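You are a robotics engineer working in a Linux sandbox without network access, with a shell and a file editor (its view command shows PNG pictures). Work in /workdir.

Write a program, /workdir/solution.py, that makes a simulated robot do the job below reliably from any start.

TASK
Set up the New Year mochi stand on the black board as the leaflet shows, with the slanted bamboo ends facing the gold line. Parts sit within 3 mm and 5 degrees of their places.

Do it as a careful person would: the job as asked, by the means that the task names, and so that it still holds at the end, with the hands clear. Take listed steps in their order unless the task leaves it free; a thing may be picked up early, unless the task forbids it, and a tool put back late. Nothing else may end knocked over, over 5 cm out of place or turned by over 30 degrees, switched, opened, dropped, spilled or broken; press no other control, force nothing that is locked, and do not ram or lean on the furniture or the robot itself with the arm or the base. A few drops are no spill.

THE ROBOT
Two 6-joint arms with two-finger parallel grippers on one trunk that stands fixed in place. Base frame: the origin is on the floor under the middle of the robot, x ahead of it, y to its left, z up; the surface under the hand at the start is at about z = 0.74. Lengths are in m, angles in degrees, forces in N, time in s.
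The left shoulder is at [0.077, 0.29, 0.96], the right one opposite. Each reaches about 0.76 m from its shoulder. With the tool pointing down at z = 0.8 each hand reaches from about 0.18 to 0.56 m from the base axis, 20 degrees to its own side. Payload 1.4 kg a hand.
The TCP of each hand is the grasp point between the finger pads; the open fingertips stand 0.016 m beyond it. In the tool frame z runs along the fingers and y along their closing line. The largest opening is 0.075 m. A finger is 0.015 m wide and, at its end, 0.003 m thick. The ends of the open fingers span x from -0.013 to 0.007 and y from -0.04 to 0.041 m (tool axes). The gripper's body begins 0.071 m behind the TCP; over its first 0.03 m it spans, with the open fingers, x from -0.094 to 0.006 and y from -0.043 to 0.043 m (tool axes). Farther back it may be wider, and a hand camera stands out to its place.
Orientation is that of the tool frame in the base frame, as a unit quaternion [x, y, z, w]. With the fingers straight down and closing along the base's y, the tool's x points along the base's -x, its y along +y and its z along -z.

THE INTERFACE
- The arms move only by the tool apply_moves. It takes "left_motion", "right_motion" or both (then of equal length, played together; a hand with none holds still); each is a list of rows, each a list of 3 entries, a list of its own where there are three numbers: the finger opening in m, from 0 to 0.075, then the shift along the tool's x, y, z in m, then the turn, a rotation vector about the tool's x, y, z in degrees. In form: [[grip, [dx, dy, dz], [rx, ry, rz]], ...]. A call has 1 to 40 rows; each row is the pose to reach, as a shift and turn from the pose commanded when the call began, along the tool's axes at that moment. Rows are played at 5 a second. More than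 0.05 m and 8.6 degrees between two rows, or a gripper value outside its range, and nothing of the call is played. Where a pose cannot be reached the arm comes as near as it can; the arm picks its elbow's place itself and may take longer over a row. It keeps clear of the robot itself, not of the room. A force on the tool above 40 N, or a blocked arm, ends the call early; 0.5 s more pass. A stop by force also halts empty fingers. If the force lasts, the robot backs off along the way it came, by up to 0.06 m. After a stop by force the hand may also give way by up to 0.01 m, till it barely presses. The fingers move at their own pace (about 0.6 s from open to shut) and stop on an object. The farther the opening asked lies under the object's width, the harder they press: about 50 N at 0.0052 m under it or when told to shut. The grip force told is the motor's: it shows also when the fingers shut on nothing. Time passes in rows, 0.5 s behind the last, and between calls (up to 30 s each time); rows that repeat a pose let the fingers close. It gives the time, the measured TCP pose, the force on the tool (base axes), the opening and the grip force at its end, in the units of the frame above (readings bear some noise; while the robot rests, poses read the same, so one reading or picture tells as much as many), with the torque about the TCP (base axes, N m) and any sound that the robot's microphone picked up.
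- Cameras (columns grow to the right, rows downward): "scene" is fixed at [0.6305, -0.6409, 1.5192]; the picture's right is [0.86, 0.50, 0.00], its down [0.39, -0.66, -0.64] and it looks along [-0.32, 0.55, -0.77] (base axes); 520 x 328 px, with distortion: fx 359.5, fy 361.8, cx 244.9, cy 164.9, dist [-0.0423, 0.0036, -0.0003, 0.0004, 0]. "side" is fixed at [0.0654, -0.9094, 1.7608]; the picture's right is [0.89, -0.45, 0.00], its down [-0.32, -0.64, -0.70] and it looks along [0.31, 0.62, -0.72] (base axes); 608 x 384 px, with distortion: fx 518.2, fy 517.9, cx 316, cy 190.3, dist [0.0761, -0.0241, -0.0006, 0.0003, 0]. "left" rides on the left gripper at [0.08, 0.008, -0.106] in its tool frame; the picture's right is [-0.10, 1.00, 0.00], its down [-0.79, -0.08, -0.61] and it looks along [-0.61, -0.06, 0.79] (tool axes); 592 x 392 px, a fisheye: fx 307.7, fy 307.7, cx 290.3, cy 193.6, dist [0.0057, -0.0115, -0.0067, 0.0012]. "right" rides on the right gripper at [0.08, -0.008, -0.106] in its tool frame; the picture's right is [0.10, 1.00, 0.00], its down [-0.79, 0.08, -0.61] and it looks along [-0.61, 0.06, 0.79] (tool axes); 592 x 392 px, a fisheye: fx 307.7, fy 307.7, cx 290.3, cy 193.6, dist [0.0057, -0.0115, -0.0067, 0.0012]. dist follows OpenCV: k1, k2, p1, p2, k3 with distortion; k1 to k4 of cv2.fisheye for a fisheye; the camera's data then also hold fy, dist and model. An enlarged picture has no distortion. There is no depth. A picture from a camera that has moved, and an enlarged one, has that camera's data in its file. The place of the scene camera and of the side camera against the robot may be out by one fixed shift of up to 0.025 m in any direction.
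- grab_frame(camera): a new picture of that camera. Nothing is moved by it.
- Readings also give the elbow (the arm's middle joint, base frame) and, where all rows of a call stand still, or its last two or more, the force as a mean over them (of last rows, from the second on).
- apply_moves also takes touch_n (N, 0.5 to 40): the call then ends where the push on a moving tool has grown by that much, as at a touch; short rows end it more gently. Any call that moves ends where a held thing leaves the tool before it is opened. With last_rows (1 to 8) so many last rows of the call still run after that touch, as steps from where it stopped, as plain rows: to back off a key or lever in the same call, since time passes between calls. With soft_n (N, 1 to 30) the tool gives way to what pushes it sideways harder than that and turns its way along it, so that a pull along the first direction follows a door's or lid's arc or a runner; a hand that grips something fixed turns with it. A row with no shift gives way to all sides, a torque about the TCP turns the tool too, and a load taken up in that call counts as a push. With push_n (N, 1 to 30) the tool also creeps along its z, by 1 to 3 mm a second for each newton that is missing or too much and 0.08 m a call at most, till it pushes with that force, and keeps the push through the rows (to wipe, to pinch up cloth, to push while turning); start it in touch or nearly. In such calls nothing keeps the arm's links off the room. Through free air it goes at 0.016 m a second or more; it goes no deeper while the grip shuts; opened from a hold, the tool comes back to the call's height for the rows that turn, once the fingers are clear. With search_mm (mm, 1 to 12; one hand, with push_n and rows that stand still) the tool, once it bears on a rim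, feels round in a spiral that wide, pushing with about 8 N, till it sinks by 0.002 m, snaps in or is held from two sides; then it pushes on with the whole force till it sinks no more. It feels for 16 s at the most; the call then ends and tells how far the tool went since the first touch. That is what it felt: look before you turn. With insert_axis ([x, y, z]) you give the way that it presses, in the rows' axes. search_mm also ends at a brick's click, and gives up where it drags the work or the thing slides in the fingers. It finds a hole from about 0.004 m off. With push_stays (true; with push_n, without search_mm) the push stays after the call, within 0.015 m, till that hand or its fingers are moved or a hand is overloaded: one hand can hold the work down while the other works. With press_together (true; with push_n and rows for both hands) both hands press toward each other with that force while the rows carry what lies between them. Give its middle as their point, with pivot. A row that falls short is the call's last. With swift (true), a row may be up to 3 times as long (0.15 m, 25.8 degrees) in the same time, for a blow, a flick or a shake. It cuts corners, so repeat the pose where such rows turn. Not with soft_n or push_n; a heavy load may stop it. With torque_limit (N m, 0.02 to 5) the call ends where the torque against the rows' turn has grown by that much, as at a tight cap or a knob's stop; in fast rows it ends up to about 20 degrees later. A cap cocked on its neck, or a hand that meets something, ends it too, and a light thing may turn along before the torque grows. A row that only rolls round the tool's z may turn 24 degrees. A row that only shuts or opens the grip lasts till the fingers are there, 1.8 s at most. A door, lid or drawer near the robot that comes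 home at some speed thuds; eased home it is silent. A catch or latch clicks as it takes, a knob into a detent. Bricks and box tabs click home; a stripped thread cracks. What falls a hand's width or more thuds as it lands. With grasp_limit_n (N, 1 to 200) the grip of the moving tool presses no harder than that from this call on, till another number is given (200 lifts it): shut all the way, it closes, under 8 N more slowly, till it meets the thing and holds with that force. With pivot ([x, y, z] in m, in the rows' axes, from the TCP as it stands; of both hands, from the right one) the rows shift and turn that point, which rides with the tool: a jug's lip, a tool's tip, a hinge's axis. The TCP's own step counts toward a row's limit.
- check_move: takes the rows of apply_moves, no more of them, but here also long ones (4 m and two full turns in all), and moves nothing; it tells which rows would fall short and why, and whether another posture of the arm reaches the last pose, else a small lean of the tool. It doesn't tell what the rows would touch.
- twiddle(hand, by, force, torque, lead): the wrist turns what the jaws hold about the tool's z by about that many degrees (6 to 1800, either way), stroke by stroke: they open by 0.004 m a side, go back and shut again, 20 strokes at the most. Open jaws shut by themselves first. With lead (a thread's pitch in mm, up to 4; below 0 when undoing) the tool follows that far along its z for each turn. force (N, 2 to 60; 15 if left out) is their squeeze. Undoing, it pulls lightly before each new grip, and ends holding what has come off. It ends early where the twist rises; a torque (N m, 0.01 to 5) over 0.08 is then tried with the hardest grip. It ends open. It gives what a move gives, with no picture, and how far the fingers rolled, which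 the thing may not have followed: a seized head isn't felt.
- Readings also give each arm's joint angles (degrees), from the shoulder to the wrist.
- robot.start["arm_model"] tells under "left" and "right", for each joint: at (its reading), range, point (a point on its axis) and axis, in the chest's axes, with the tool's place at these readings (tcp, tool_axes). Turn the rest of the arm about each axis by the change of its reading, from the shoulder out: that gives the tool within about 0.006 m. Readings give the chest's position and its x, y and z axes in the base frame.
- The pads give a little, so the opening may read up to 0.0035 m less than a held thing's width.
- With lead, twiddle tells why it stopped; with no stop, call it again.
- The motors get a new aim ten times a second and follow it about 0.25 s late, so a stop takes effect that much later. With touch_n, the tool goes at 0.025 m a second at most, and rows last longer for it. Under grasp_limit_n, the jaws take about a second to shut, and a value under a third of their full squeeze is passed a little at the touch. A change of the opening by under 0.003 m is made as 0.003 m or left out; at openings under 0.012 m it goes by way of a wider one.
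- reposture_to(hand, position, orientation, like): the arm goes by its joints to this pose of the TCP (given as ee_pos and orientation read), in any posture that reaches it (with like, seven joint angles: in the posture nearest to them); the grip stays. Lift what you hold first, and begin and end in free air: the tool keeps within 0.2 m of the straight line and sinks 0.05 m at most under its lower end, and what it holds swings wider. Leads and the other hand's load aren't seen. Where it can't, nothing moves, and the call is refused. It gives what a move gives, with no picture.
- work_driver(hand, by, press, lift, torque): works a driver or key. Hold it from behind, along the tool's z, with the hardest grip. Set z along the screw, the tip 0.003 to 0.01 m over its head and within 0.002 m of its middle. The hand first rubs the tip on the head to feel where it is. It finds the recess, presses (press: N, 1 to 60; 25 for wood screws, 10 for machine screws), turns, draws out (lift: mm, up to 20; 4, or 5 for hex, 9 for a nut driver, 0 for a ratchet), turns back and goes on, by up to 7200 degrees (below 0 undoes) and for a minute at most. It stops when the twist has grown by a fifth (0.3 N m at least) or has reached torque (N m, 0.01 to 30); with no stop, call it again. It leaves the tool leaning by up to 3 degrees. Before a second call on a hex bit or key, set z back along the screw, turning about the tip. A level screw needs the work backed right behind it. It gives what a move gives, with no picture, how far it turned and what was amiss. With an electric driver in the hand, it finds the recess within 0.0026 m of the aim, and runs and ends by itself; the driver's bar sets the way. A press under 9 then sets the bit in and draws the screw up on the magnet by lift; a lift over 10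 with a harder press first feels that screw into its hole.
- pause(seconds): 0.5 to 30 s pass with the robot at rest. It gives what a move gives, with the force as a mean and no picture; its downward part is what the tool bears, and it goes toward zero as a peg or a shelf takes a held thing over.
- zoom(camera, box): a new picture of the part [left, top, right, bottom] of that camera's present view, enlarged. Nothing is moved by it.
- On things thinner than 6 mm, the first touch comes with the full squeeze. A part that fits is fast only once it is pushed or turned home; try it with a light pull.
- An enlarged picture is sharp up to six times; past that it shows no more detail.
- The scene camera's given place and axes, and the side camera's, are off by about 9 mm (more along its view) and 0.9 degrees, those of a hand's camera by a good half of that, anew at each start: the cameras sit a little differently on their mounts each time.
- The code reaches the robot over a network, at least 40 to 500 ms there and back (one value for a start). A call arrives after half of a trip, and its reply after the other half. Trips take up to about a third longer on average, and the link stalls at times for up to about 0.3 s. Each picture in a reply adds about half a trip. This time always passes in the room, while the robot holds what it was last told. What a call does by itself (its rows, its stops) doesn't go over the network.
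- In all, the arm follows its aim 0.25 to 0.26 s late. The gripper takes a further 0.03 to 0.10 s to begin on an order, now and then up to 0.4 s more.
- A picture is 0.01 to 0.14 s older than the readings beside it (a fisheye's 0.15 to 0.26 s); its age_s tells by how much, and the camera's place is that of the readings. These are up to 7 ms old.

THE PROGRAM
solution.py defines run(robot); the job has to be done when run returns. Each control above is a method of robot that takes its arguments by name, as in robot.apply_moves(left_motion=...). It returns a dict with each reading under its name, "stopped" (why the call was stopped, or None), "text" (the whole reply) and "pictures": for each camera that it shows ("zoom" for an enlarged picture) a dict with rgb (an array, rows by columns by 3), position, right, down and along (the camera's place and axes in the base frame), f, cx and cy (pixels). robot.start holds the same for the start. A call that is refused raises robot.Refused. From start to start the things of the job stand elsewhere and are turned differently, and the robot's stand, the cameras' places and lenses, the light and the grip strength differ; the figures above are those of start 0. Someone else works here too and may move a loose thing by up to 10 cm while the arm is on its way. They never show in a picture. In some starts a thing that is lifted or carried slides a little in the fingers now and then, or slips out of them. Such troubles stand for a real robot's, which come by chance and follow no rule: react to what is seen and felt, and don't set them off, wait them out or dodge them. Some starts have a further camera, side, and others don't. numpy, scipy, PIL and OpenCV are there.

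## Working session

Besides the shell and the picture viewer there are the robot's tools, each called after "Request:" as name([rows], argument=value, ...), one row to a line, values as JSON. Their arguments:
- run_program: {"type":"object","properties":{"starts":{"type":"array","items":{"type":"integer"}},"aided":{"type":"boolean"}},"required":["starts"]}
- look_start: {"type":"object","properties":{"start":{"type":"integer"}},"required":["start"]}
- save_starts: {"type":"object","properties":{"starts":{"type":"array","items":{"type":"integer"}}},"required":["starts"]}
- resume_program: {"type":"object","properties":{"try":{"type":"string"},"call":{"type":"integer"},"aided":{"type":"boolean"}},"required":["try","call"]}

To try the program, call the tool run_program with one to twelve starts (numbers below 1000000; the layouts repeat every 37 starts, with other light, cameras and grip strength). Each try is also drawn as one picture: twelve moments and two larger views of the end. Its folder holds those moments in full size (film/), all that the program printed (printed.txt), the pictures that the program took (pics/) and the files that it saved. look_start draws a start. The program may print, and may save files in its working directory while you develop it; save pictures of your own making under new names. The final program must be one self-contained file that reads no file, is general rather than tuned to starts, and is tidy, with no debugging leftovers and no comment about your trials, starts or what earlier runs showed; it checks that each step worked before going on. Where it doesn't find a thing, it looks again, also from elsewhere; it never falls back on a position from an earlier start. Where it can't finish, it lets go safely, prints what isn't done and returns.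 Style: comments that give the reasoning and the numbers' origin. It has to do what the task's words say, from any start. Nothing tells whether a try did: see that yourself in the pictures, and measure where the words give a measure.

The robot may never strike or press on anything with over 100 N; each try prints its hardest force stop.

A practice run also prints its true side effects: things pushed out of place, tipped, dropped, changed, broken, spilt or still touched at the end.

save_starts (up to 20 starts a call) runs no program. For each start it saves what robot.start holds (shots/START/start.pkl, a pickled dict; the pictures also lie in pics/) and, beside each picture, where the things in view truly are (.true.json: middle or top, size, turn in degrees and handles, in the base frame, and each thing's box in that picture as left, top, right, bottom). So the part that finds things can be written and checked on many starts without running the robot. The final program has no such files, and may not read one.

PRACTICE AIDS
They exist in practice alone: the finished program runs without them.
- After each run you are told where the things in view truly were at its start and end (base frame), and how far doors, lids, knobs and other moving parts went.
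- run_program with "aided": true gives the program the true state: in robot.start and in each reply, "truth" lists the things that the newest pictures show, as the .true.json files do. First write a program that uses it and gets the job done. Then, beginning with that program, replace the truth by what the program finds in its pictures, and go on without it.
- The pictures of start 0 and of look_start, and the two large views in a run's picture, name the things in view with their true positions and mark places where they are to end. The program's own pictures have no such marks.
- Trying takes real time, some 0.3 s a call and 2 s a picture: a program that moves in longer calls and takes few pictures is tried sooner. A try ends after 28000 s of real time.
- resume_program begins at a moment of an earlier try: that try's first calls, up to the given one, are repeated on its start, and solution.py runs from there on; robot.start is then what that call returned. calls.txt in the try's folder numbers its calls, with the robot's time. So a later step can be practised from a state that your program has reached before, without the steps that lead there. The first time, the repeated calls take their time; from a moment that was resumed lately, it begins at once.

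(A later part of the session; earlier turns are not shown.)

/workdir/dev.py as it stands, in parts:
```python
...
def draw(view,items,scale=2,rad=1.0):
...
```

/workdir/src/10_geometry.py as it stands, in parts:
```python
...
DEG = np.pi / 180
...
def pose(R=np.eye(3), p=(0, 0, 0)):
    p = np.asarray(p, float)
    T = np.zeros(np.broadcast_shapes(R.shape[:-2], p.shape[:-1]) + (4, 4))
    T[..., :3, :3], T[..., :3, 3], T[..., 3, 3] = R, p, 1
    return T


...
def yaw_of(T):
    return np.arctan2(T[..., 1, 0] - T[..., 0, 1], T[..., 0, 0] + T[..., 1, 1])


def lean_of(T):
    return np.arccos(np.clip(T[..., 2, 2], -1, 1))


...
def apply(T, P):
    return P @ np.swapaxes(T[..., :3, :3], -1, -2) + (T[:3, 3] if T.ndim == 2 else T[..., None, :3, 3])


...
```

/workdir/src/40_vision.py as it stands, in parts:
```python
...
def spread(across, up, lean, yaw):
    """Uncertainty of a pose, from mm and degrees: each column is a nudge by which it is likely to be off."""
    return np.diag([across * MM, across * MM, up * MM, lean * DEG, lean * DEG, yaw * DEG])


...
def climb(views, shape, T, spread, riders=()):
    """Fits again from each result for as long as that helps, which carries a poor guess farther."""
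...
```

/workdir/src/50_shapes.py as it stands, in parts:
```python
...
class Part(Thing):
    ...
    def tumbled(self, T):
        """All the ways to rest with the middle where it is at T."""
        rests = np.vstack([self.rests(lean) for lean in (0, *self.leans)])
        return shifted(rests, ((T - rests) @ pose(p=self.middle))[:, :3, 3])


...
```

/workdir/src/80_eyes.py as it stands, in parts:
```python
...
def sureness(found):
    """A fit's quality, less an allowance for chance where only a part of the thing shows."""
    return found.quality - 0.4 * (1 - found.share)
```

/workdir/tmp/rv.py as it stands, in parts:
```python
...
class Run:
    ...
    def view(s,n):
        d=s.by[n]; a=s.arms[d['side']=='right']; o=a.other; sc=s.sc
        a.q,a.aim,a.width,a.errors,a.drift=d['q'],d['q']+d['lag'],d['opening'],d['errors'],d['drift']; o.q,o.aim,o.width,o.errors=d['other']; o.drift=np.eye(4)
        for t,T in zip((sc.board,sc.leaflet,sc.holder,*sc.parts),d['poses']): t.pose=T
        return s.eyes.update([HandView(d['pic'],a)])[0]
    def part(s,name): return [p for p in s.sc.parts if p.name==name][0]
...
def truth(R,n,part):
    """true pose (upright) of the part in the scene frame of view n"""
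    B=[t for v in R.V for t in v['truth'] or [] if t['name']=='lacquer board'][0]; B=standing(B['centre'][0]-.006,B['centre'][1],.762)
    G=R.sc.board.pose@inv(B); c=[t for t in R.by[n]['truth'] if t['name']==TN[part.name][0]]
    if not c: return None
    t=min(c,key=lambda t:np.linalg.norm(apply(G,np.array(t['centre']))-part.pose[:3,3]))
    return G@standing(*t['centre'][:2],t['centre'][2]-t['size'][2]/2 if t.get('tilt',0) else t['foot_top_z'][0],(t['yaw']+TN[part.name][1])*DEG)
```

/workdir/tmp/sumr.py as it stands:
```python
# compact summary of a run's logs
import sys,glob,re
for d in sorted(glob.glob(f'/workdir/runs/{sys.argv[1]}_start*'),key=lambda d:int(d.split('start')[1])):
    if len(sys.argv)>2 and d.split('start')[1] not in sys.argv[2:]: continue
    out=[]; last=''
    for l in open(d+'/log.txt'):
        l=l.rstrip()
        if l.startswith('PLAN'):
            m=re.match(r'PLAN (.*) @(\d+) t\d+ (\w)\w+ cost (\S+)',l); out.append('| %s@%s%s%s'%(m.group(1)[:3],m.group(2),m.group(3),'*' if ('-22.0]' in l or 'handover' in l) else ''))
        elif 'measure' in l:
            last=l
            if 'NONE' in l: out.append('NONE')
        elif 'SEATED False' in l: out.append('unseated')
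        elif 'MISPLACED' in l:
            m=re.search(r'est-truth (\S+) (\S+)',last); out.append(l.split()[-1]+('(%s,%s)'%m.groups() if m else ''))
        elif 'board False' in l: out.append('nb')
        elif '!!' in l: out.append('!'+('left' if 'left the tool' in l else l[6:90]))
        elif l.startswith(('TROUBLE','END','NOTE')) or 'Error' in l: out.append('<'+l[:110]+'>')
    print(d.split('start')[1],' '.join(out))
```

Request:
run_program(starts=[162,165,222,225,228,231], aided=true)

```text
start 162: the program ran to its end; ended at 548 s after 274 calls; force stops 0; side effects: none; picture: runs/041_start162/film.png
truly, at the start (base frame, m): wooden pedestal middle [0.32, -0.099, 0.764], turned -131.0 degrees; offering dish middle [0.381, 0.203, 0.753], turned 87.0 degrees; large round mochi middle [0.542, -0.426, 0.751], turned 168.0 degrees; small round mochi middle [0.349, -0.289, 0.749], turned 140.0 degrees; little orange middle [0.345, -0.472, 0.752], turned -72.0 degrees; paper fan middle [0.552, -0.333, 0.827], turned -119.0 degrees; bamboo posy middle [0.32, 0.04, 0.791], turned 99.0 degrees; bamboo posy middle [0.463, -0.276, 0.791], turned 84.0 degrees; lacquer board middle [0.458, -0.045, 0.756], turned -90.0 degrees; stone holder middle [0.553, -0.334, 0.757], turned -119.0 degrees; mochi stand leaflet middle [0.687, -0.038, 0.873], turned -100.0 degrees
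truly, at the end (base frame, m): wooden pedestal middle [0.452, -0.044, 0.786], turned -180.0 degrees; offering dish middle [0.451, -0.044, 0.815], turned 0.0 degrees; large round mochi middle [0.452, -0.045, 0.825], turned -144.0 degrees; small round mochi middle [0.453, -0.045, 0.846], turned -92.0 degrees; little orange middle [0.453, -0.046, 0.868], turned -89.0 degrees; paper fan middle [0.518, -0.045, 0.825], turned -90.0 degrees; bamboo posy middle [0.451, 0.054, 0.806], turned -89.0 degrees; bamboo posy middle [0.452, -0.144, 0.806], turned -91.0 degrees; thumb nut middle [0.352, 0.585, 0.749], turned 90.0 degrees; thumb nut middle [0.352, 0.665, 0.749], turned 90.0 degrees; teacup lid middle [0.32, -0.69, 0.755], turned 90.0 degrees; wooden pusher middle [0.442, 0.565, 0.768], turned 90.0 degrees; wooden pusher middle [0.442, 0.65, 0.768], turned 90.0 degrees; blue teacup middle [0.29, -0.8, 0.773], turned 90.0 degrees; wooden pusher middle [0.522, 0.615, 0.768], turned 90.0 degrees; wooden saucer middle [0.42, -0.78, 0.748], turned 90.0 degrees
The mochi stand is set up.

start 165: the program ran to its end; ended at 790 s after 377 calls; force stops 0; side effects: none; picture: runs/041_start165/film.png
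truly, at the start (base frame, m): wooden pedestal middle [0.546, 0.356, 0.764], turned -175.0 degrees; offering dish middle [0.487, 0.238, 0.753], turned 123.0 degrees; large round mochi middle [0.409, -0.315, 0.751], turned 87.0 degrees; small round mochi middle [0.375, -0.198, 0.749], turned 47.0 degrees; little orange middle [0.687, -0.365, 0.752], turned -126.0 degrees; paper fan middle [0.528, -0.243, 0.827], turned -84.0 degrees; bamboo posy middle [0.355, 0.136, 0.791], turned -177.0 degrees; bamboo posy middle [0.369, -0.12, 0.791], turned -41.0 degrees; teacup lid middle [0.37, -0.64, 0.755], turned 90.0 degrees; blue teacup middle [0.34, -0.75, 0.773], turned 90.0 degrees; lacquer board middle [0.508, 0.005, 0.756], turned -90.0 degrees; wooden saucer middle [0.47, -0.73, 0.748], turned 90.0 degrees; stone holder middle [0.53, -0.243, 0.757], turned -84.0 degrees
truly, at the end (base frame, m): wooden pedestal middle [0.502, 0.006, 0.786], turned -180.0 degrees; offering dish middle [0.501, 0.006, 0.815], turned 90.0 degrees; large round mochi middle [0.503, 0.006, 0.825], turned 126.0 degrees; small round mochi middle [0.503, 0.006, 0.846], turned 9.0 degrees; little orange middle [0.502, 0.005, 0.868], turned -91.0 degrees; paper fan middle [0.568, 0.005, 0.825], turned -94.0 degrees; bamboo posy middle [0.501, -0.093, 0.806], turned -91.0 degrees; bamboo posy middle [0.501, 0.104, 0.806], turned -89.0 degrees; teacup lid middle [0.37, -0.64, 0.755], turned 90.0 degrees; thumb nut middle [0.402, 0.635, 0.749], turned 90.0 degrees; blue teacup middle [0.34, -0.75, 0.773], turned 90.0 degrees; thumb nut middle [0.402, 0.715, 0.749], turned 90.0 degrees; wooden pusher middle [0.492, 0.615, 0.768], turned 90.0 degrees; wooden pusher middle [0.492, 0.7, 0.768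], turned 90.0 degrees; wooden saucer middle [0.47, -0.73, 0.748], turned 90.0 degrees; wooden pusher middle [0.572, 0.665, 0.768], turned 90.0 degrees
The mochi stand is set up.

start 222: the program ran to its end; ended at 724 s after 399 calls; force stops 0; side effects: none; picture: runs/041_start222/film.png
truly, at the start (base frame, m): wooden pedestal middle [0.487, 0.238, 0.764], turned 9.0 degrees; offering dish middle [0.378, 0.134, 0.753], turned -95.0 degrees; large round mochi middle [0.345, -0.281, 0.751], turned -64.0 degrees; small round mochi middle [0.45, -0.319, 0.749], turned 103.0 degrees; little orange middle [0.328, -0.056, 0.752], turned 90.0 degrees; paper fan middle [0.547, -0.341, 0.827], turned -122.0 degrees; bamboo posy middle [0.321, 0.301, 0.791], turned -132.0 degrees; bamboo posy middle [0.348, -0.434, 0.791], turned -126.0 degrees; lacquer board middle [0.458, -0.095, 0.756], turned -90.0 degrees; stone holder middle [0.548, -0.341, 0.757], turned -122.0 degrees; mochi stand leaflet middle [0.727, -0.187, 0.873], turned -87.0 degrees
truly, at the end (base frame, m): wooden pedestal middle [0.452, -0.095, 0.786], turned 0.0 degrees; offering dish middle [0.451, -0.096, 0.815], turned -90.0 degrees; large round mochi middle [0.452, -0.096, 0.825], turned -117.0 degrees; small round mochi middle [0.451, -0.094, 0.846], turned -96.0 degrees; little orange middle [0.452, -0.094, 0.868], turned -90.0 degrees; paper fan middle [0.517, -0.095, 0.825], turned -88.0 degrees; bamboo posy middle [0.452, 0.004, 0.806], turned -91.0 degrees; bamboo posy middle [0.453, -0.193, 0.806], turned -90.0 degrees; thumb nut middle [0.352, 0.535, 0.749], turned 90.0 degrees; thumb nut middle [0.352, 0.615, 0.749], turned 90.0 degrees; wooden pusher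 middle [0.442, 0.515, 0.768], turned 90.0 degrees; wooden pusher middle [0.442, 0.6, 0.768], turned 90.0 degrees; teacup lid middle [0.32, -0.74, 0.755], turned 90.0 degrees; wooden pusher middle [0.522, 0.565, 0.768], turned 90.0 degrees; blue teacup middle [0.29, -0.85, 0.773], turned 90.0 degrees; wooden saucer middle [0.42, -0.83, 0.748], turned 90.0 degrees
The mochi stand is set up.

start 225: the program ran to its end; ended at 542 s after 296 calls; force stops 0; side effects: none; picture: runs/041_start225/film.png
truly, at the start (base frame, m): wooden pedestal middle [0.399, 0.427, 0.764], turned 128.0 degrees; offering dish middle [0.565, 0.303, 0.753], turned -111.0 degrees; large round mochi middle [0.35, -0.227, 0.751], turned 178.0 degrees; small round mochi middle [0.606, -0.316, 0.749], turned 107.0 degrees; little orange middle [0.314, 0.037, 0.752], turned -41.0 degrees; paper fan middle [0.493, -0.302, 0.827], turned -117.0 degrees; bamboo posy middle [0.389, 0.219, 0.791], turned -6.0 degrees; bamboo posy middle [0.316, -0.107, 0.791], turned 9.0 degrees; lacquer board middle [0.458, 0.005, 0.756], turned -90.0 degrees; stone holder middle [0.494, -0.303, 0.757], turned -117.0 degrees
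truly, at the end (base frame, m): wooden pedestal middle [0.452, 0.005, 0.786], turned -180.0 degrees; offering dish middle [0.451, 0.006, 0.815], turned -90.0 degrees; large round mochi middle [0.453, 0.004, 0.825], turned 109.0 degrees; small round mochi middle [0.454, 0.004, 0.846], turned 104.0 degrees; little orange middle [0.453, 0.006, 0.868], turned -89.0 degrees; paper fan middle [0.517, 0.005, 0.825], turned -90.0 degrees; bamboo posy middle [0.452, 0.104, 0.806], turned -89.0 degrees; bamboo posy middle [0.452, -0.094, 0.806], turned -89.0 degrees; teacup lid middle [0.32, -0.64, 0.755], turned 90.0 degrees; thumb nut middle [0.352, 0.635, 0.749], turned 90.0 degrees; blue teacup middle [0.29, -0.75, 0.773], turned 90.0 degrees; thumb nut middle [0.352, 0.715, 0.749], turned 90.0 degrees; wooden saucer middle [0.42, -0.73, 0.748], turned 90.0 degrees; wooden pusher middle [0.522, 0.665, 0.768], turned 90.0 degrees; stone holder middle [0.494, -0.303, 0.757], turned -117.0 degrees
The mochi stand is set up.

start 228: the program ran to its end; ended at 527 s after 336 calls; force stops 0; side effects: none; picture: runs/041_start228/film.png
truly, at the start (base frame, m): wooden pedestal middle [0.661, 0.287, 0.764], turned 32.0 degrees; offering dish middle [0.501, 0.283, 0.753], turned -164.0 degrees; large round mochi middle [0.44, -0.165, 0.751], turned 65.0 degrees; small round mochi middle [0.388, -0.258, 0.749], turned -166.0 degrees; little orange middle [0.513, -0.262, 0.752], turned -115.0 degrees; paper fan middle [0.583, -0.213, 0.827], turned -91.0 degrees; bamboo posy middle [0.347, 0.165, 0.791], turned 78.0 degrees; bamboo posy middle [0.385, -0.036, 0.791], turned -135.0 degrees; lacquer board middle [0.508, 0.055, 0.756], turned -90.0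 degrees; stone holder middle [0.584, -0.213, 0.757], turned -91.0 degrees; mochi stand leaflet middle [0.746, 0.013, 0.873], turned -96.0 degrees
truly, at the end (base frame, m): wooden pedestal middle [0.502, 0.055, 0.786], turned 0.0 degrees; offering dish middle [0.502, 0.055, 0.815], turned -180.0 degrees; large round mochi middle [0.503, 0.056, 0.825], turned 83.0 degrees; small round mochi middle [0.502, 0.055, 0.846], turned 158.0 degrees; little orange middle [0.502, 0.055, 0.868], turned -90.0 degrees; paper fan middle [0.568, 0.055, 0.825], turned -93.0 degrees; bamboo posy middle [0.502, 0.153, 0.806], turned -89.0 degrees; bamboo posy middle [0.502, -0.044, 0.806], turned -90.0 degrees; teacup lid middle [0.37, -0.59, 0.755], turned 90.0 degrees; blue teacup middle [0.34, -0.7, 0.773], turned 90.0 degrees; thumb nut middle [0.402, 0.685, 0.749], turned 90.0 degrees; wooden saucer middle [0.47, -0.68, 0.748], turned 90.0 degrees; thumb nut middle [0.402, 0.765, 0.749], turned 90.0 degrees; wooden pusher middle [0.492, 0.665, 0.768], turned 90.0 degrees; wooden pusher middle [0.492, 0.75, 0.768], turned 90.0 degrees
The mochi stand is set up.

start 231: the program ran to its end; ended at 901 s after 473 calls; force stops 0; side effects: none; picture: runs/041_start231/film.png
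truly, at the start (base frame, m): wooden pedestal middle [0.343, 0.33, 0.764], turned 171.0 degrees; offering dish middle [0.512, 0.289, 0.753], turned 136.0 degrees; large round mochi middle [0.324, 0.047, 0.751], turned 98.0 degrees; small round mochi middle [0.41, -0.329, 0.749], turned 54.0 degrees; little orange middle [0.447, -0.408, 0.752], turned -58.0 degrees; paper fan middle [0.529, -0.239, 0.827], turned -101.0 degrees; bamboo posy middle [0.319, 0.129, 0.791], turned -75.0 degrees; bamboo posy middle [0.306, -0.425, 0.791], turned 50.0 degrees; lacquer board middle [0.458, -0.045, 0.756], turned -90.0 degrees; stone holder middle [0.531, -0.24, 0.757], turned -101.0 degrees; mochi stand leaflet middle [0.719, -0.068, 0.873], turned -93.0 degrees
truly, at the end (base frame, m): wooden pedestal middle [0.452, -0.044, 0.786], turned 90.0 degrees; offering dish middle [0.451, -0.044, 0.815], turned 90.0 degrees; large round mochi middle [0.452, -0.044, 0.825], turned 42.0 degrees; small round mochi middle [0.45, -0.044, 0.846], turned 164.0 degrees; little orange middle [0.451, -0.045, 0.868], turned -88.0 degrees; paper fan middle [0.517, -0.045, 0.825], turned -89.0 degrees; bamboo posy middle [0.452, -0.143, 0.806], turned -90.0 degrees; bamboo posy middle [0.452, 0.054, 0.806], turned -88.0 degrees; thumb nut middle [0.352, 0.585, 0.749], turned 90.0 degrees; thumb nut middle [0.352, 0.665, 0.749], turned 90.0 degrees; teacup lid middle [0.32, -0.69, 0.755], turned 90.0 degrees; blue teacup middle [0.29, -0.8, 0.773], turned 90.0 degrees; wooden pusher middle [0.522, 0.615, 0.768], turned 90.0 degrees; wooden saucer middle [0.42, -0.78, 0.748], turned 90.0 degrees
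The mochi stand is set up.
```

```bash
cd /workdir; export PYTHONPATH=$PYTHONPATH:/workdir/tmp; python3 tmp/sumr.py 041 | cut -c1-900
```

```text
162 | ped@20r 0.30(0.7,-0.4) | dis@41l 0.54(0.9,0.6) | lar@66r 0.48(1.0,0.8) | sma@90r 0.28(-0.2,0.1) | ora@112r 0.47(0.4,1.2) | fan@135r 0.19(0.5,1.0) | pos@170r 0.37(-0.2,-0.1) | pos@200l* | pos@221l 0.54(0.8,0.6) 0.42(2.1,0.6) 0.42(2.1,0.6) 0.45(2.1,0.6) 0.45(2.1,0.6) 0.92(2.1,0.6) 0.92(2.1,0.6) 0.83(2.1,0.6) 0.83(2.1,0.6) 1.15(2.1,0.6) 0.66(0.8,1.7) 0.24(0.8,1.7) 0.24(0.8,1.7) 0.45(0.8,1.7) 0.45(0.8,1.7) 0.63(0.8,1.7) 0.63(0.8,1.7) <END @274 t548 cpu 46>
165 | ped@20l 0.27(0.4,-0.3) | dis@47l 0.45(1.2,0.3) | lar@74r 0.67(0.2,0.6) | sma@101r 0.44(-0.1,-0.0) | ora@123r | ora@126r 0.78(1.3,1.3) | ora@146l 0.55(1.3,1.0) | fan@165r* | fan@190l 1.18(0.4,0.3) <NOTE steady> 0.68(1.1,0.2) <NOTE steady> 0.84(1.0,0.2) <NOTE steady> 0.10(1.4,0.2) | pos@300r 0.30(0.1,0.1) | pos@328l 0.36(0.9,0.1) 0.60(2.6,1.2) 0.60(2.6,1.2) 0.56(2.6,1.2) 0.56(2.6,1.2) 1.31(2.6,1.2) 1.31(2.6,1.2) 1.32(2.6,1.2) 1.32(2.6,1.2) 0.92(2.6,1.2) 0.92(2.6,1.2) 0.37(2.6,1.2) 0.37(2.6,1.2) 0.48(2.6,1.2) 0.48(2.6,1.2) 0.99(2.6,1.2) 0.99(2.6,1.2) <END @377 t790 cpu 56>
222 | ped@20l 0.10(0.0,0.3) | dis@45r 0.36(0.4,0.4) | lar@71r 0.24(-0.3,0.4) | sma@96r 0.89(-0.9,-0.9) | sma@115r 0.68(-1.2,-0.6) | sma@136r 0.59(-0.7,-1.3) | ora@155r 0.85(0.1,-0.2) | ora@177r 0.65(-0.2,0.2) | fan@197r 1.41(0.4,0.7) <NOTE steady> 0.66(0.8,0.3) | pos@272r 0.31(-0.7,-0.9) | pos@295l 0.43(-0.3,0.3) 0.24(1.2,0.1) 0.24(1.2,0.1) 0.36(1.2,0.1) 0.36(1.2,0.1) 0.60(1.2,0.1) 0.60(1.2,0.1) 0.71(1.2,0.1) 0.71(1.2,0.1) 0.99(1.2,0.1) 0.99(1.2,0.1) 1.12(1.2,0.1) 1.12(1.2,0.1) 1.12(1.2,0.1) 0.59(1.2,0.1) 0.59(1.2,0.1) 0.59(1.2,0.1) 0.59(1.2,0.1) <NOTE steady> 0.45(-0.1,0.6) 0.20(1.1,0.1) 0.20(1.1,0.1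) 0.43(1.1,0.1) 0.43(1.1,0.1) 0.56(1.1,0.1) 0.56(1.1,0.1) 0.77(1.1,0.1) 0.77(1.1,0.1) 0.99(1.1,0.1) 0.99(1.1,0.1) 0.22(1.1,0.1) 0.22(1.1,0.1) 0.51(1.1,0.1) 0.51(1.1,0.1) 0.58(1.1,0.1) 0.58(1.1,0.1) <END @399 t724 cpu 56>
225 | ped@20l NONE <TROUBLE @24 t62 the pedestal isn't where it was> | ped@27l 0.22(0.2,-0.4) | dis@50l 0.23(0.6,0.4) | lar@72r 0.27(-0.7,0.1) | sma@99r 1.18(-2.2,-1.5) | sma@122r 0.60(-0.5,-0.0) | ora@145r <TROUBLE @155 t269 the orange has slipped out of the fingers> | ora@160l 0.65(0.8,-0.4) | fan@182r NONE <TROUBLE @186 t358 the fan isn't where it was> | fan@188r 0.35(0.6,-0.1) | pos@222r 0.11(-0.2,0.7) | pos@250l 0.35(0.4,0.0) 0.24(0.6,0.5) 0.24(0.6,0.5) 0.22(0.6,0.5) 0.22(0.6,0.5) 1.38(0.6,0.5) 1.38(0.6,0.5) 0.84(0.6,0.5) 0.84(0.6,0.5) 0.69(0.6,0.5) 0.69(0.6,0.5) 0.33(0.6,0.5) 0.33(0.6,0.5) 0.58(0.6,0.5) 0.58(0.6,0.5) 0.53(0.6,0.5) 0.53(0.6,0.5) <END @296 t542 cpu 100>
228 | ped@20l 0.10(0.3,0.0) | dis@44l 0.26(-0.1,0.7) | lar@71r NONE <TROUBLE @75 t134 the large mochi isn't where it was> | lar@78r 0.52(0.0,0.1) | sma@106r 0.54(-0.2,0.1) | ora@131r 0.37(0.1,1.1) | fan@154r* nb | fan@177l 1.24(-0.4,0.0) <NOTE steady> 0.10(-0.6,0.1) | pos@240r 0.36(-0.5,0.0) | pos@268r* | pos@288l 0.30(0.1,0.9) 0.29(-0.0,1.1) 0.29(-0.0,1.1) 0.36(-0.0,1.1) 0.36(-0.0,1.1) 0.80(-0.0,1.1) 0.80(-0.0,1.1) 0.51(-0.0,1.1) 0.51(-0.0,1.1) 0.40(-0.0,1.1) 0.40(-0.0,1.1) 0.11(-0.0,1.1) 0.11(-0.0,1.1) 0.21(-0.0,1.1) 0.21(-0.0,1.1) 0.39(-0.0,1.1) 0.39(-0.0,1.1) <END @336 t527 cpu 59>
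231 | ped@20l | ped@32l 0.31(0.2,-0.1) | dis@44l 0.38(1.3,0.1) | lar@71r 0.40(0.1,0.2) | sma@97r 0.56(0.5,-0.5) | ora@117r NONE <TROUBLE @120 t220 the orange isn't where it was> <TROUBLE @124 t227 no grip takes the orange toward its place> <TROUBLE @124 t227 no grip takes the orange toward its place> <TROUBLE @124 t227 no grip takes the orange toward its place> <TROUBLE @124 t227 no grip takes the orange toward its place> <TROUBLE @124 t227 no grip takes the orange toward its place> <TROUBLE @124 t227 no grip takes the orange toward its place> <TROUBLE @124 t227 no grip takes the orange toward its place> <TROUBLE @124 t227 no grip takes the orange toward its place> | ora@145r 0.74(0.8,0.7) | ora@165l 0.49(2.0,0.2) | fan@184r 1.14(0.6,0.6) <NOTE steady> 0.55(0.5,0.4) | pos@255r 0.35(-0.3,-1.0) | pos@282r* NONE <TROUBLE @295 t611 the posy has slid far in the fingers> | pos@296r* NONE NONE 
```

```bash
cd /workdir; grep -n -v "nudge\|board True" runs/041_start231/log.txt | sed -n '/PLAN orange/,$p' | cut -c1-190 | head -90
```

```text
91:PLAN orange @117 t215 right cost 0.5 19/54  > 19/45 goal [-1.0, 0.0, 94.0] 
92:  measure orange @120 t220 q0.00 n143 NONE
93:TROUBLE @120 t220 the orange isn't where it was
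94:  find orange 1 q0.92 n101 (0.389 -0.331 125) est-truth -0.8 0.4 z15.8 yaw 85.0 lean 93.6/0
95:  measure orange @124 t227 q0.88 n104 [11.9 -1.1 1.0 | -67.6 -77.8 84.0] est-truth -1.2 1.6 z16.8 yaw 55.5 lean 131.0/0
96:TROUBLE @124 t227 no grip takes the orange toward its place
97:TROUBLE @124 t227 no grip takes the orange toward its place
98:TROUBLE @124 t227 no grip takes the orange toward its place
99:TROUBLE @124 t227 no grip takes the orange toward its place
100:TROUBLE @124 t227 no grip takes the orange toward its place
101:TROUBLE @124 t227 no grip takes the orange toward its place
102:TROUBLE @124 t227 no grip takes the orange toward its place
103:TROUBLE @124 t227 no grip takes the orange toward its place
104:  find orange 8 q0.97 n146 (0.400 -0.323 42) est-truth -0.2 -0.2 z-0.3 yaw 2.9 lean 3.4/0
105:  find orange 1 q0.90 n102 (0.385 -0.324 90) est-truth -2.0 -0.3 z16.1 yaw 50.5 lean 92.3/0
106:  measure orange @145 t332 q0.94 n155 [16.0 0.9 -15.0 | -41.6 -84.2 -38.4] est-truth 1.3 0.6 z1.0 yaw -1.1 lean 2.0/0
107:PLAN orange @145 t332 right cost 0.6 28/39  > 29/44 goal [-1.0, 0.0, 94.0] 
108:  measure orange @148 t376 q0.92 n135 [0.6 -0.2 -2.0 | -0.3 0.1 2.1] est-truth 1.9 0.5 z-1.0 yaw 1.1 lean 2.1/0
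109:  approach @149 t381 [1.0 0.6 0.9 | 0.1 -0.1 0.1]
110:  measure orange @151 t381 q0.83 n131 [-0.6 -0.1 0.8 | 0.5 -0.1 -0.1] est-truth 1.3 0.3 z-0.2 yaw 0.9 lean 1.9/0
111:  grip @152 t385 0.0 -> 28.8 mm 4.0 N
113:  measure orange @156 t392 q0.82 n80 [1.3 -0.6 -0.3 | -2.7 -2.0 -0.4] est-truth 0.6 -0.3 z0.2 yaw -0.7 lean 2.3/1
115:  measure orange @159 t394 q0.87 n80 [1.3 -0.6 -0.2 | -3.0 -2.2 -1.8] est-truth 0.8 0.1 z0.2 yaw -1.8 lean 1.1/1
116:  approach @160 t398 [-1.2 0.4 -0.4 | -0.1 0.3 0.1]
118:  SEATED [0.4 0.7 2.6 | -0.2 -0.1 1.2]
119:  grip @162 t401 44.0 -> 43.7 mm 0.0 N
121:  measure orange @165 t403 q0.90 n127 [1.4 0.3 -0.5 | -0.7 0.6 2.2] est-truth 0.8 0.7 z-0.9 yaw -0.8 lean 0.9/0
122:  MISPLACED orange 0.74
123:PLAN orange @165 t403 left cost 0.5 29/51  > 29/52 goal [-1.0, 0.0, 94.0] 
125:  measure orange @169 t415 q0.91 n126 [0.4 0.1 0.2 | 0.0 -0.3 0.9] est-truth 1.1 0.8 z-0.7 yaw 0.1 lean 0.7/0
126:  approach @170 t420 [-0.2 0.7 -3.8 | 0.2 0.1 0.1]
128:  measure orange @172 t420 q0.81 n123 [-0.8 0.0 -0.1 | 0.2 -0.4 -0.1] est-truth 0.2 0.8 z-0.8 yaw 0.0 lean 0.5/0
131:  grip @175 t427 0.0 -> 28.3 mm 4.5 N
133:  measure orange @179 t431 q0.78 n72 [1.1 -0.2 -0.2 | -0.3 -0.4 -1.5] est-truth 1.5 0.1 z0.1 yaw -1.8 lean 0.4/1
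134:  approach @180 t435 [-0.0 -0.4 0.0 | -0.1 0.4 -0.2]
135:  SEATED [-0.2 -0.4 4.0 | -0.1 0.4 -0.2]
136:  grip @181 t437 44.0 -> 44.4 mm 0.1 N
138:  measure orange @184 t439 q0.89 n130 [0.6 -0.2 -0.2 | -0.6 -0.1 1.9] est-truth 2.0 0.2 z-0.6 yaw -0.1 lean 0.6/0
139:  MISPLACED orange 0.49
140:PLAN fan @184 t439 right cost 0.6 39/28  > 40/34 goal [66.0, 0.0, -16.0] 
141:  measure fan @188 t451 q0.74 n372 [0.4 2.6 2.2 | -0.1 -1.3 -0.3] est-truth 1.1 1.4 z0.3 yaw -0.3 lean 1.5/1
142:  approach @189 t456 [0.2 -3.1 -1.0 | -0.5 0.2 -0.3]
143:  measure fan @191 t456 q0.79 n413 [-0.4 -0.6 0.3 | -0.2 0.1 -0.0] est-truth 0.8 1.1 z0.6 yaw -0.3 lean 1.5/1
145:  grip @193 t460 0.0 -> 2.1 mm 55.2 N
146:  watch @196 t471 left face 0.81
149:  measure fan @200 t471 q0.98 n312 [-0.5 0.0 0.6 | 0.7 0.3 0.0] est-truth 0.9 0.2 z1.5 yaw 0.4 lean 0.5/1
152:  measure fan @205 t475 q0.96 n314 [-0.0 -0.8 0.3 | -0.0 0.1 -0.1] est-truth 1.1 0.6 z1.5 yaw 0.1 lean 0.3/1
153:  approach @206 t481 [0.9 -1.9 0.3 | -0.0 -0.0 -0.5]
154:  over [1.6 -1.2 23.3 | -0.0 -0.0 -0.5]
155:  press @207 t484 [0.3 1.8 8.8 | 0.2 0.1 0.1]
156:  press @208 t487 [0.5 1.2 0.9 | 0.0 0.3 0.2]
159:  measure fan @212 t487 q0.93 n248 [-0.1 0.4 1.0 | -0.1 -0.0 0.1] est-truth 0.3 1.1 z1.3 yaw 0.2 lean 0.2/0
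160:  SEATED [-0.5 0.3 0.5 | -0.1 0.2 0.2]
161:  grip @214 t491 23.0 -> 23.0 mm 0.0 N
164:  measure fan @219 t494 q0.76 n536 [-0.5 0.3 0.3 | 0.3 -2.4 0.4] est-truth 0.6 0.6 z1.1 yaw 0.4 lean 2.5/3
165:  MISPLACED fan 1.14
166:NOTE steady
168:  measure fan @223 t503 q0.66 n297 [0.1 0.0 -1.1 | -0.1 -0.1 -0.2] est-truth 0.6 0.8 z0.0 yaw 0.3 lean 2.5/3
169:  approach @224 t508 [0.1 0.4 0.1 | -0.1 0.1 -0.0]
171:  measure fan @226 t508 q0.78 n298 [-0.0 0.0 -0.6 | -0.5 -0.2 -0.1] est-truth 0.4 1.4 z-0.6 yaw 0.2 lean 2.7/3
172:  watch @227 t514 left face 0.79
173:  grip @228 t515 10.0 -> 10.1 mm 0.1 N
176:  measure fan @233 t518 q0.79 n378 [-0.3 -0.0 1.3 | 0.5 0.0 -0.1] est-truth 0.1 0.7 z0.8 yaw 0.1 lean 2.6/3
179:  measure fan @238 t521 q0.77 n395 [0.1 -0.1 0.0 | -0.0 0.1 0.1] est-truth 0.3 0.7 z0.8 yaw 0.2 lean 2.5/3
182:  measure fan @243 t525 q0.74 n399 [0.2 0.0 0.1 | -0.0 1.6 -0.1] est-truth -0.3 0.7 z0.9 yaw 0.1 lean 1.0/1
185:  measure fan @248 t528 q0.75 n402 [-0.1 0.1 -0.0 | -0.0 0.8 0.7] est-truth -0.3 0.8 z0.8 yaw -0.2 lean 0.2/1
186:  grip @249 t530 17.0 -> 17.0 mm 0.1 N
189:  measure fan @255 t535 q0.73 n544 [-0.9 0.0 -0.3 | 0.2 -0.9 1.8] est-truth 0.5 0.4 z0.6 yaw 1.6 lean 1.2/2
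190:  MISPLACED fan 0.55
191:PLAN posy @255 t535 right cost 0.5 39/65  > 40/53 goal [0.0, -98.0, -6.0] 
192:  measure posy @259 t546 q0.87 n545 [-0.2 -0.0 1.5 | 0.0 0.5 0.0] est-truth 0.4 0.4 z1.5 yaw 0.6 lean 0.4/0
193:  approach @260 t553 [1.3 -0.7 -0.3 | -0.2 -0.2 -0.3]
194:  measure posy @262 t553 q0.70 n460 [0.5 0.0 -0.5 | 0.1 0.1 0.1] est-truth 0.9 0.3 z1.0 yaw 0.6 lean 0.5/0
195:  grip @263 t555 0.0 -> 35.0 mm 21.1 N
197:  measure posy @267 t563 q0.69 n376 [0.1 0.1 0.0 | 0.6 -0.1 -0.4] est-truth -0.1 -1.3 z1.1 yaw 0.9 lean 0.4/1
199:  measure posy @270 t566 q0.74 n375 [-0.0 0.1 0.0 | 0.1 -0.1 -0.2] est-truth -0.8 -0.8 z0.5 yaw 0.7 lean 0.3/0
200:  approach @271 t570 [-0.3 -0.7 -1.1 | -0.6 -0.1 0.0]
204:  press @275 t577 [-0.8 0.0 -0.2 | 0.2 0.1 0.1]
206:  measure posy @277 t577 q0.71 n366 [-0.1 -0.3 -0.0 | -0.1 -0.1 -0.1] est-truth -0.6 -1.6 z0.5 yaw -0.2 lean 0.1/1
207:  SEATED [-0.5 -0.5 -0.2 | 0.0 -0.1 -0.2]
208:  grip @279 t580 50.0 -> 49.9 mm 0.1 N
210:  measure posy @282 t584 q0.89 n536 [-0.6 -0.5 0.5 | 0.4 0.3 -0.0] est-truth -0.3 -1.0 z1.2 yaw -0.0 lean 0.5/0
211:  MISPLACED posy 0.35
212:PLAN posy @282 t584 right cost 1.8 40/27  > 40/39 goal [-170.0, -18.0, -22.0] 
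213:  measure posy @285 t594 q0.86 n396 [0.8 -0.4 2.5 | -0.2 0.3 -1.9] est-truth 0.7 -1.0 z2.5 yaw 0.3 lean 0.3/0
214:  approach @286 t601 [-1.2 1.9 -0.7 | 0.7 -0.2 0.1]
215:  measure posy @288 t601 q0.75 n341 [-0.2 0.2 -0.1 | -0.5 0.0 -0.0] est-truth 0.5 -0.4 z2.4 yaw 0.2 lean 0.7/0
216:  grip @289 t604 0.0 -> 35.0 mm 21.4 N
217:   !! stopped 291 stopped in row 11 (right hand): the held thing left the tool; the commanded pose is now the measured one
218:  grip @292 t610 0.0 -> 10.1 mm 30.5 N
```

```bash
cd /workdir; export PYTHONPATH=$PYTHONPATH:/workdir/tmp; grep -n -v "nudge\|board True" runs/041_start231/log.txt | sed -n '/!! stopped 291/,$p' | cut -c1-190 | head -40; cat > tmp/j3.py <<'EOF'
from rv import *
np.set_printoptions(precision=3,suppress=True,linewidth=200)
R=Run('041_start231')
print([(v['n'],v['pic']['rgb'].shape) for v in R.V if 118<v['n']<147])
p=R.part('orange')
ims=[]
for n in 124,145:
    v=R.view(n); T0=p.pose.copy(); tr=truth(R,n,p)
    G=p.tumbled(T0)
    fits=[climb([v],p.shape,T,spread(2,2,7,10)) for T in G]
    o=np.argsort([-sureness(f) for f in fits])[:10]
    print(n,len(G),[(round(sureness(fits[i]),2),fits[i].count,round(lean_of(fits[i].pose)/DEG)) for i in o])
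    up=[f for f in fits if lean_of(f.pose)<.3]; print('upright',[(round(sureness(f),2),round(yaw_of(f.pose)/DEG)) for f in up], yaw_of(tr)/DEG, tr[:3,3], apply(T0,p.middle))
    f=climb([v],p.shape,tr,spread(2,2,7,10)); print('from truth',f.quality,f.count,f.pose[:3,3])
    ims+= [draw(v,[(p.shape,fits[o[0]].pose)],1,1),draw(v,[(p.shape,f.pose)],1,1)]
cv2.imwrite('tmp/o.png',np.hstack([cv2.resize(i,(400,400)) for i in ims]))
EOF
python3 tmp/j3.py
```

```text
217:   !! stopped 291 stopped in row 11 (right hand): the held thing left the tool; the commanded pose is now the measured one
218:  grip @292 t610 0.0 -> 10.1 mm 30.5 N
219:  grip @293 t611 0.0 -> 10.1 mm 29.9 N
220:  await @293 t611 10.1 mm 29.9 N
221:  measure posy @295 t611 q0.35 n204 NONE
222:TROUBLE @295 t611 the posy has slid far in the fingers
223:PLAN posy @296 t615 right cost 1.6 20/37 held > 38/49 goal [-170.0, 42.0, -22.0] 
224:  measure posy @299 t622 q0.22 n282 NONE
225:  watch @300 t628 left face 0.55
226:  measure posy @304 t628 q0.27 n554 NONE
227:  approach @305 t633 [0.3 0.4 -0.9 | 0.1 0.1 -0.0]
228:  SEATED [0.2 0.5 3.2 | 0.1 0.1 -0.0]
229:  grip @307 t636 50.0 -> 50.1 mm 0.1 N
230:  measure posy @312 t639 q0.15 n928 NONE
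231:  watch @313 t642 right face 0.56
232:  measure posy @315 t642 q0.22 n399 NONE
233:TROUBLE @315 t642 the posy isn't where it was let go
234:  find posy 1 q0.71 n479 (0.279 0.020 -70) est-truth 0.2 -0.7 z0.2 yaw 1.6 lean 0.4/0
235:PLAN posy @319 t654 left cost 0.6 40/45  > 40/55 goal [-0.0, 98.0, -6.0] 
236:  measure posy @323 t686 q0.88 n527 [2.6 2.8 0.2 | 0.9 -0.4 -1.9] est-truth 2.5 1.2 z0.4 yaw -0.4 lean 0.7/0
237:  approach @324 t693 [0.9 1.7 -0.2 | 0.5 -0.2 0.3]
238:  measure posy @326 t693 q0.83 n409 [0.4 -1.8 -0.2 | -0.0 0.1 -0.0] est-truth 3.0 -0.5 z0.1 yaw -0.4 lean 0.7/0
240:  grip @328 t697 0.0 -> 35.0 mm 21.6 N
242:  measure posy @332 t704 q0.76 n370 [1.0 -1.0 -5.1 | 2.0 1.9 0.6] est-truth -0.5 1.2 z2.5 yaw 0.3 lean 3.3/3
243:  approach @333 t709 [-0.3 0.3 -0.1 | 0.4 -0.1 -0.1]
244:  press @334 t712 [-0.9 0.3 0.8 | -0.2 -0.0 -0.0]
246:  measure posy @336 t712 q0.75 n359 [-0.2 -0.0 0.2 | -0.1 -0.3 -0.0] est-truth -0.1 1.1 z0.4 yaw 0.5 lean 0.8/0
247:  SEATED [-1.6 0.7 -0.3 | -0.4 0.7 0.5]
248:  grip @338 t716 50.0 -> 49.9 mm 0.0 N
250:  measure posy @341 t720 q0.88 n515 [-1.6 1.7 1.8 | 0.4 0.5 0.1] est-truth -0.2 1.4 z2.5 yaw 0.1 lean 0.6/0
251:  MISPLACED posy 0.68
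252:PLAN posy @341 t720 left cost 0.6 39/55  > 40/54 goal [0.0, 98.0, -6.0] 
254:  measure posy @344 t723 q0.88 n477 [1.4 -1.0 -1.0 | -0.3 -0.0 -0.7] est-truth 1.2 0.7 z1.5 yaw -0.6 lean 0.5/0
255:  approach @345 t731 [1.2 0.7 0.6 | 0.1 -0.2 0.2]
257:  measure posy @347 t731 q0.82 n374 [-0.3 -0.2 -1.2 | -0.5 -0.5 -0.7] est-truth 0.5 0.9 z0.3 yaw -1.2 lean 0.4/0
258:  grip @348 t734 0.0 -> 34.7 mm 20.8 N
260:  measure posy @352 t737 q0.78 n286 [0.3 -0.8 0.1 | -0.7 -0.1 0.2] est-truth 0.2 0.8 z0.8 yaw -1.8 lean 1.0/0
261:  approach @353 t741 [0.5 -0.4 -0.8 | 0.4 -0.2 -0.1]
262:  press @354 t744 [-0.1 1.1 0.5 | 0.3 -0.1 0.2]
264:  measure posy @356 t744 q0.79 n279 [0.0 0.1 -0.1 | 0.2 -0.0 0.1] est-truth -0.5 0.8 z0.4 yaw -1.6 lean 0.4/1
[(119, (392, 592, 3)), (120, (592, 592, 3)), (123, (392, 592, 3)), (124, (592, 592, 3)), (127, (392, 592, 3)), (129, (392, 592, 3)), (131, (392, 592, 3)), (133, (392, 592, 3)), (136, (392, 592, 3)), (138, (392, 592, 3)), (140, (392, 592, 3)), (142, (392, 592, 3)), (144, (392, 592, 3)), (145, (592, 592, 3))]
124 408 [(np.float64(0.89), 104, 130), (np.float64(0.89), 107, 116), (np.float64(0.89), 103, 137), (np.float64(0.88), 117, 119), (np.float64(0.88), 119, 119), (np.float64(0.87), 104, 133), (np.float64(0.87), 104, 132), (np.float64(0.86), 104, 125), (np.float64(0.86), 103, 110), (np.float64(0.86), 117, 119)]
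upright [(np.float64(0.64), -7), (np.float64(0.85), 39), (np.float64(0.85), 40), (np.float64(0.59), 90), (np.float64(0.61), 118), (np.float64(0.61), 149), (np.float64(0.59), 179), (np.float64(0.63), -145), (np.float64(0.65), -119), (np.float64(0.65), -90), (np.float64(0.62), -61), (np.float64(0.7), -34)] 39.610705204611264 [ 0.4   -0.323  0.74 ] [ 0.399 -0.323  0.755]
from truth 0.8664392302636387 147 [ 0.398 -0.322  0.737]
145 408 [(np.float64(0.93), 154, 2), (np.float64(0.92), 156, 2), (np.float64(0.92), 160, 1), (np.float64(0.87), 122, 117), (np.float64(0.86), 106, 140), (np.float64(0.86), 107, 140), (np.float64(0.85), 106, 102), (np.float64(0.84), 103, 99), (np.float64(0.84), 125, 118), (np.float64(0.83), 126, 118)]
upright [(np.float64(0.93), 38), (np.float64(0.92), 38), (np.float64(0.92), 40), (np.float64(0.62), 88), (np.float64(0.67), 119), (np.float64(0.61), 148), (np.float64(0.6), 180), (np.float64(0.71), -149), (np.float64(0.64), -119), (np.float64(0.64), -97), (np.float64(0.66), -63), (np.float64(0.74), -35)] 39.610705204611264 [ 0.4   -0.323  0.74 ] [ 0.398 -0.324  0.756]
from truth 0.9282033044099809 160 [ 0.402 -0.323  0.74 ]
```

```bash
cd /workdir; export PYTHONPATH=$PYTHONPATH:/workdir/tmp; grep -A1 "find orange 1 q" runs/0[34]*/log.txt | cut -c1-200 | grep -v "^--"
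```

```text
runs/041_start225/log.txt:  find orange 1 q0.97 n150 (0.331 0.037 45) est-truth -1.6 0.2 z-0.6 yaw 3.7 lean 1.4/0
runs/041_start225/log.txt-  measure orange @160 t282 q0.94 n149 [2.5 -0.9 0.5 | -1.2 0.5 -3.2] est-truth 1.1 -0.3 z-0.0 yaw 0.5 lean 0.8/0
runs/041_start231/log.txt:  find orange 1 q0.92 n101 (0.389 -0.331 125) est-truth -0.8 0.4 z15.8 yaw 85.0 lean 93.6/0
runs/041_start231/log.txt-  measure orange @124 t227 q0.88 n104 [11.9 -1.1 1.0 | -67.6 -77.8 84.0] est-truth -1.2 1.6 z16.8 yaw 55.5 lean 131.0/0
runs/041_start231/log.txt:  find orange 1 q0.90 n102 (0.385 -0.324 90) est-truth -2.0 -0.3 z16.1 yaw 50.5 lean 92.3/0
runs/041_start231/log.txt-  measure orange @145 t332 q0.94 n155 [16.0 0.9 -15.0 | -41.6 -84.2 -38.4] est-truth 1.3 0.6 z1.0 yaw -1.1 lean 2.0/0
```

```bash
cd /workdir; export PYTHONPATH=$PYTHONPATH:/workdir/tmp; grep -l "find orange 1" runs/*/log.txt; grep "measure orange" runs/*/log.txt | awk '{split($NF,a,"/"); if (a[2]>30) print}' | cut -c1-200 | head -20
```

```text
runs/022_start5/log.txt
runs/041_start225/log.txt
runs/041_start231/log.txt
```

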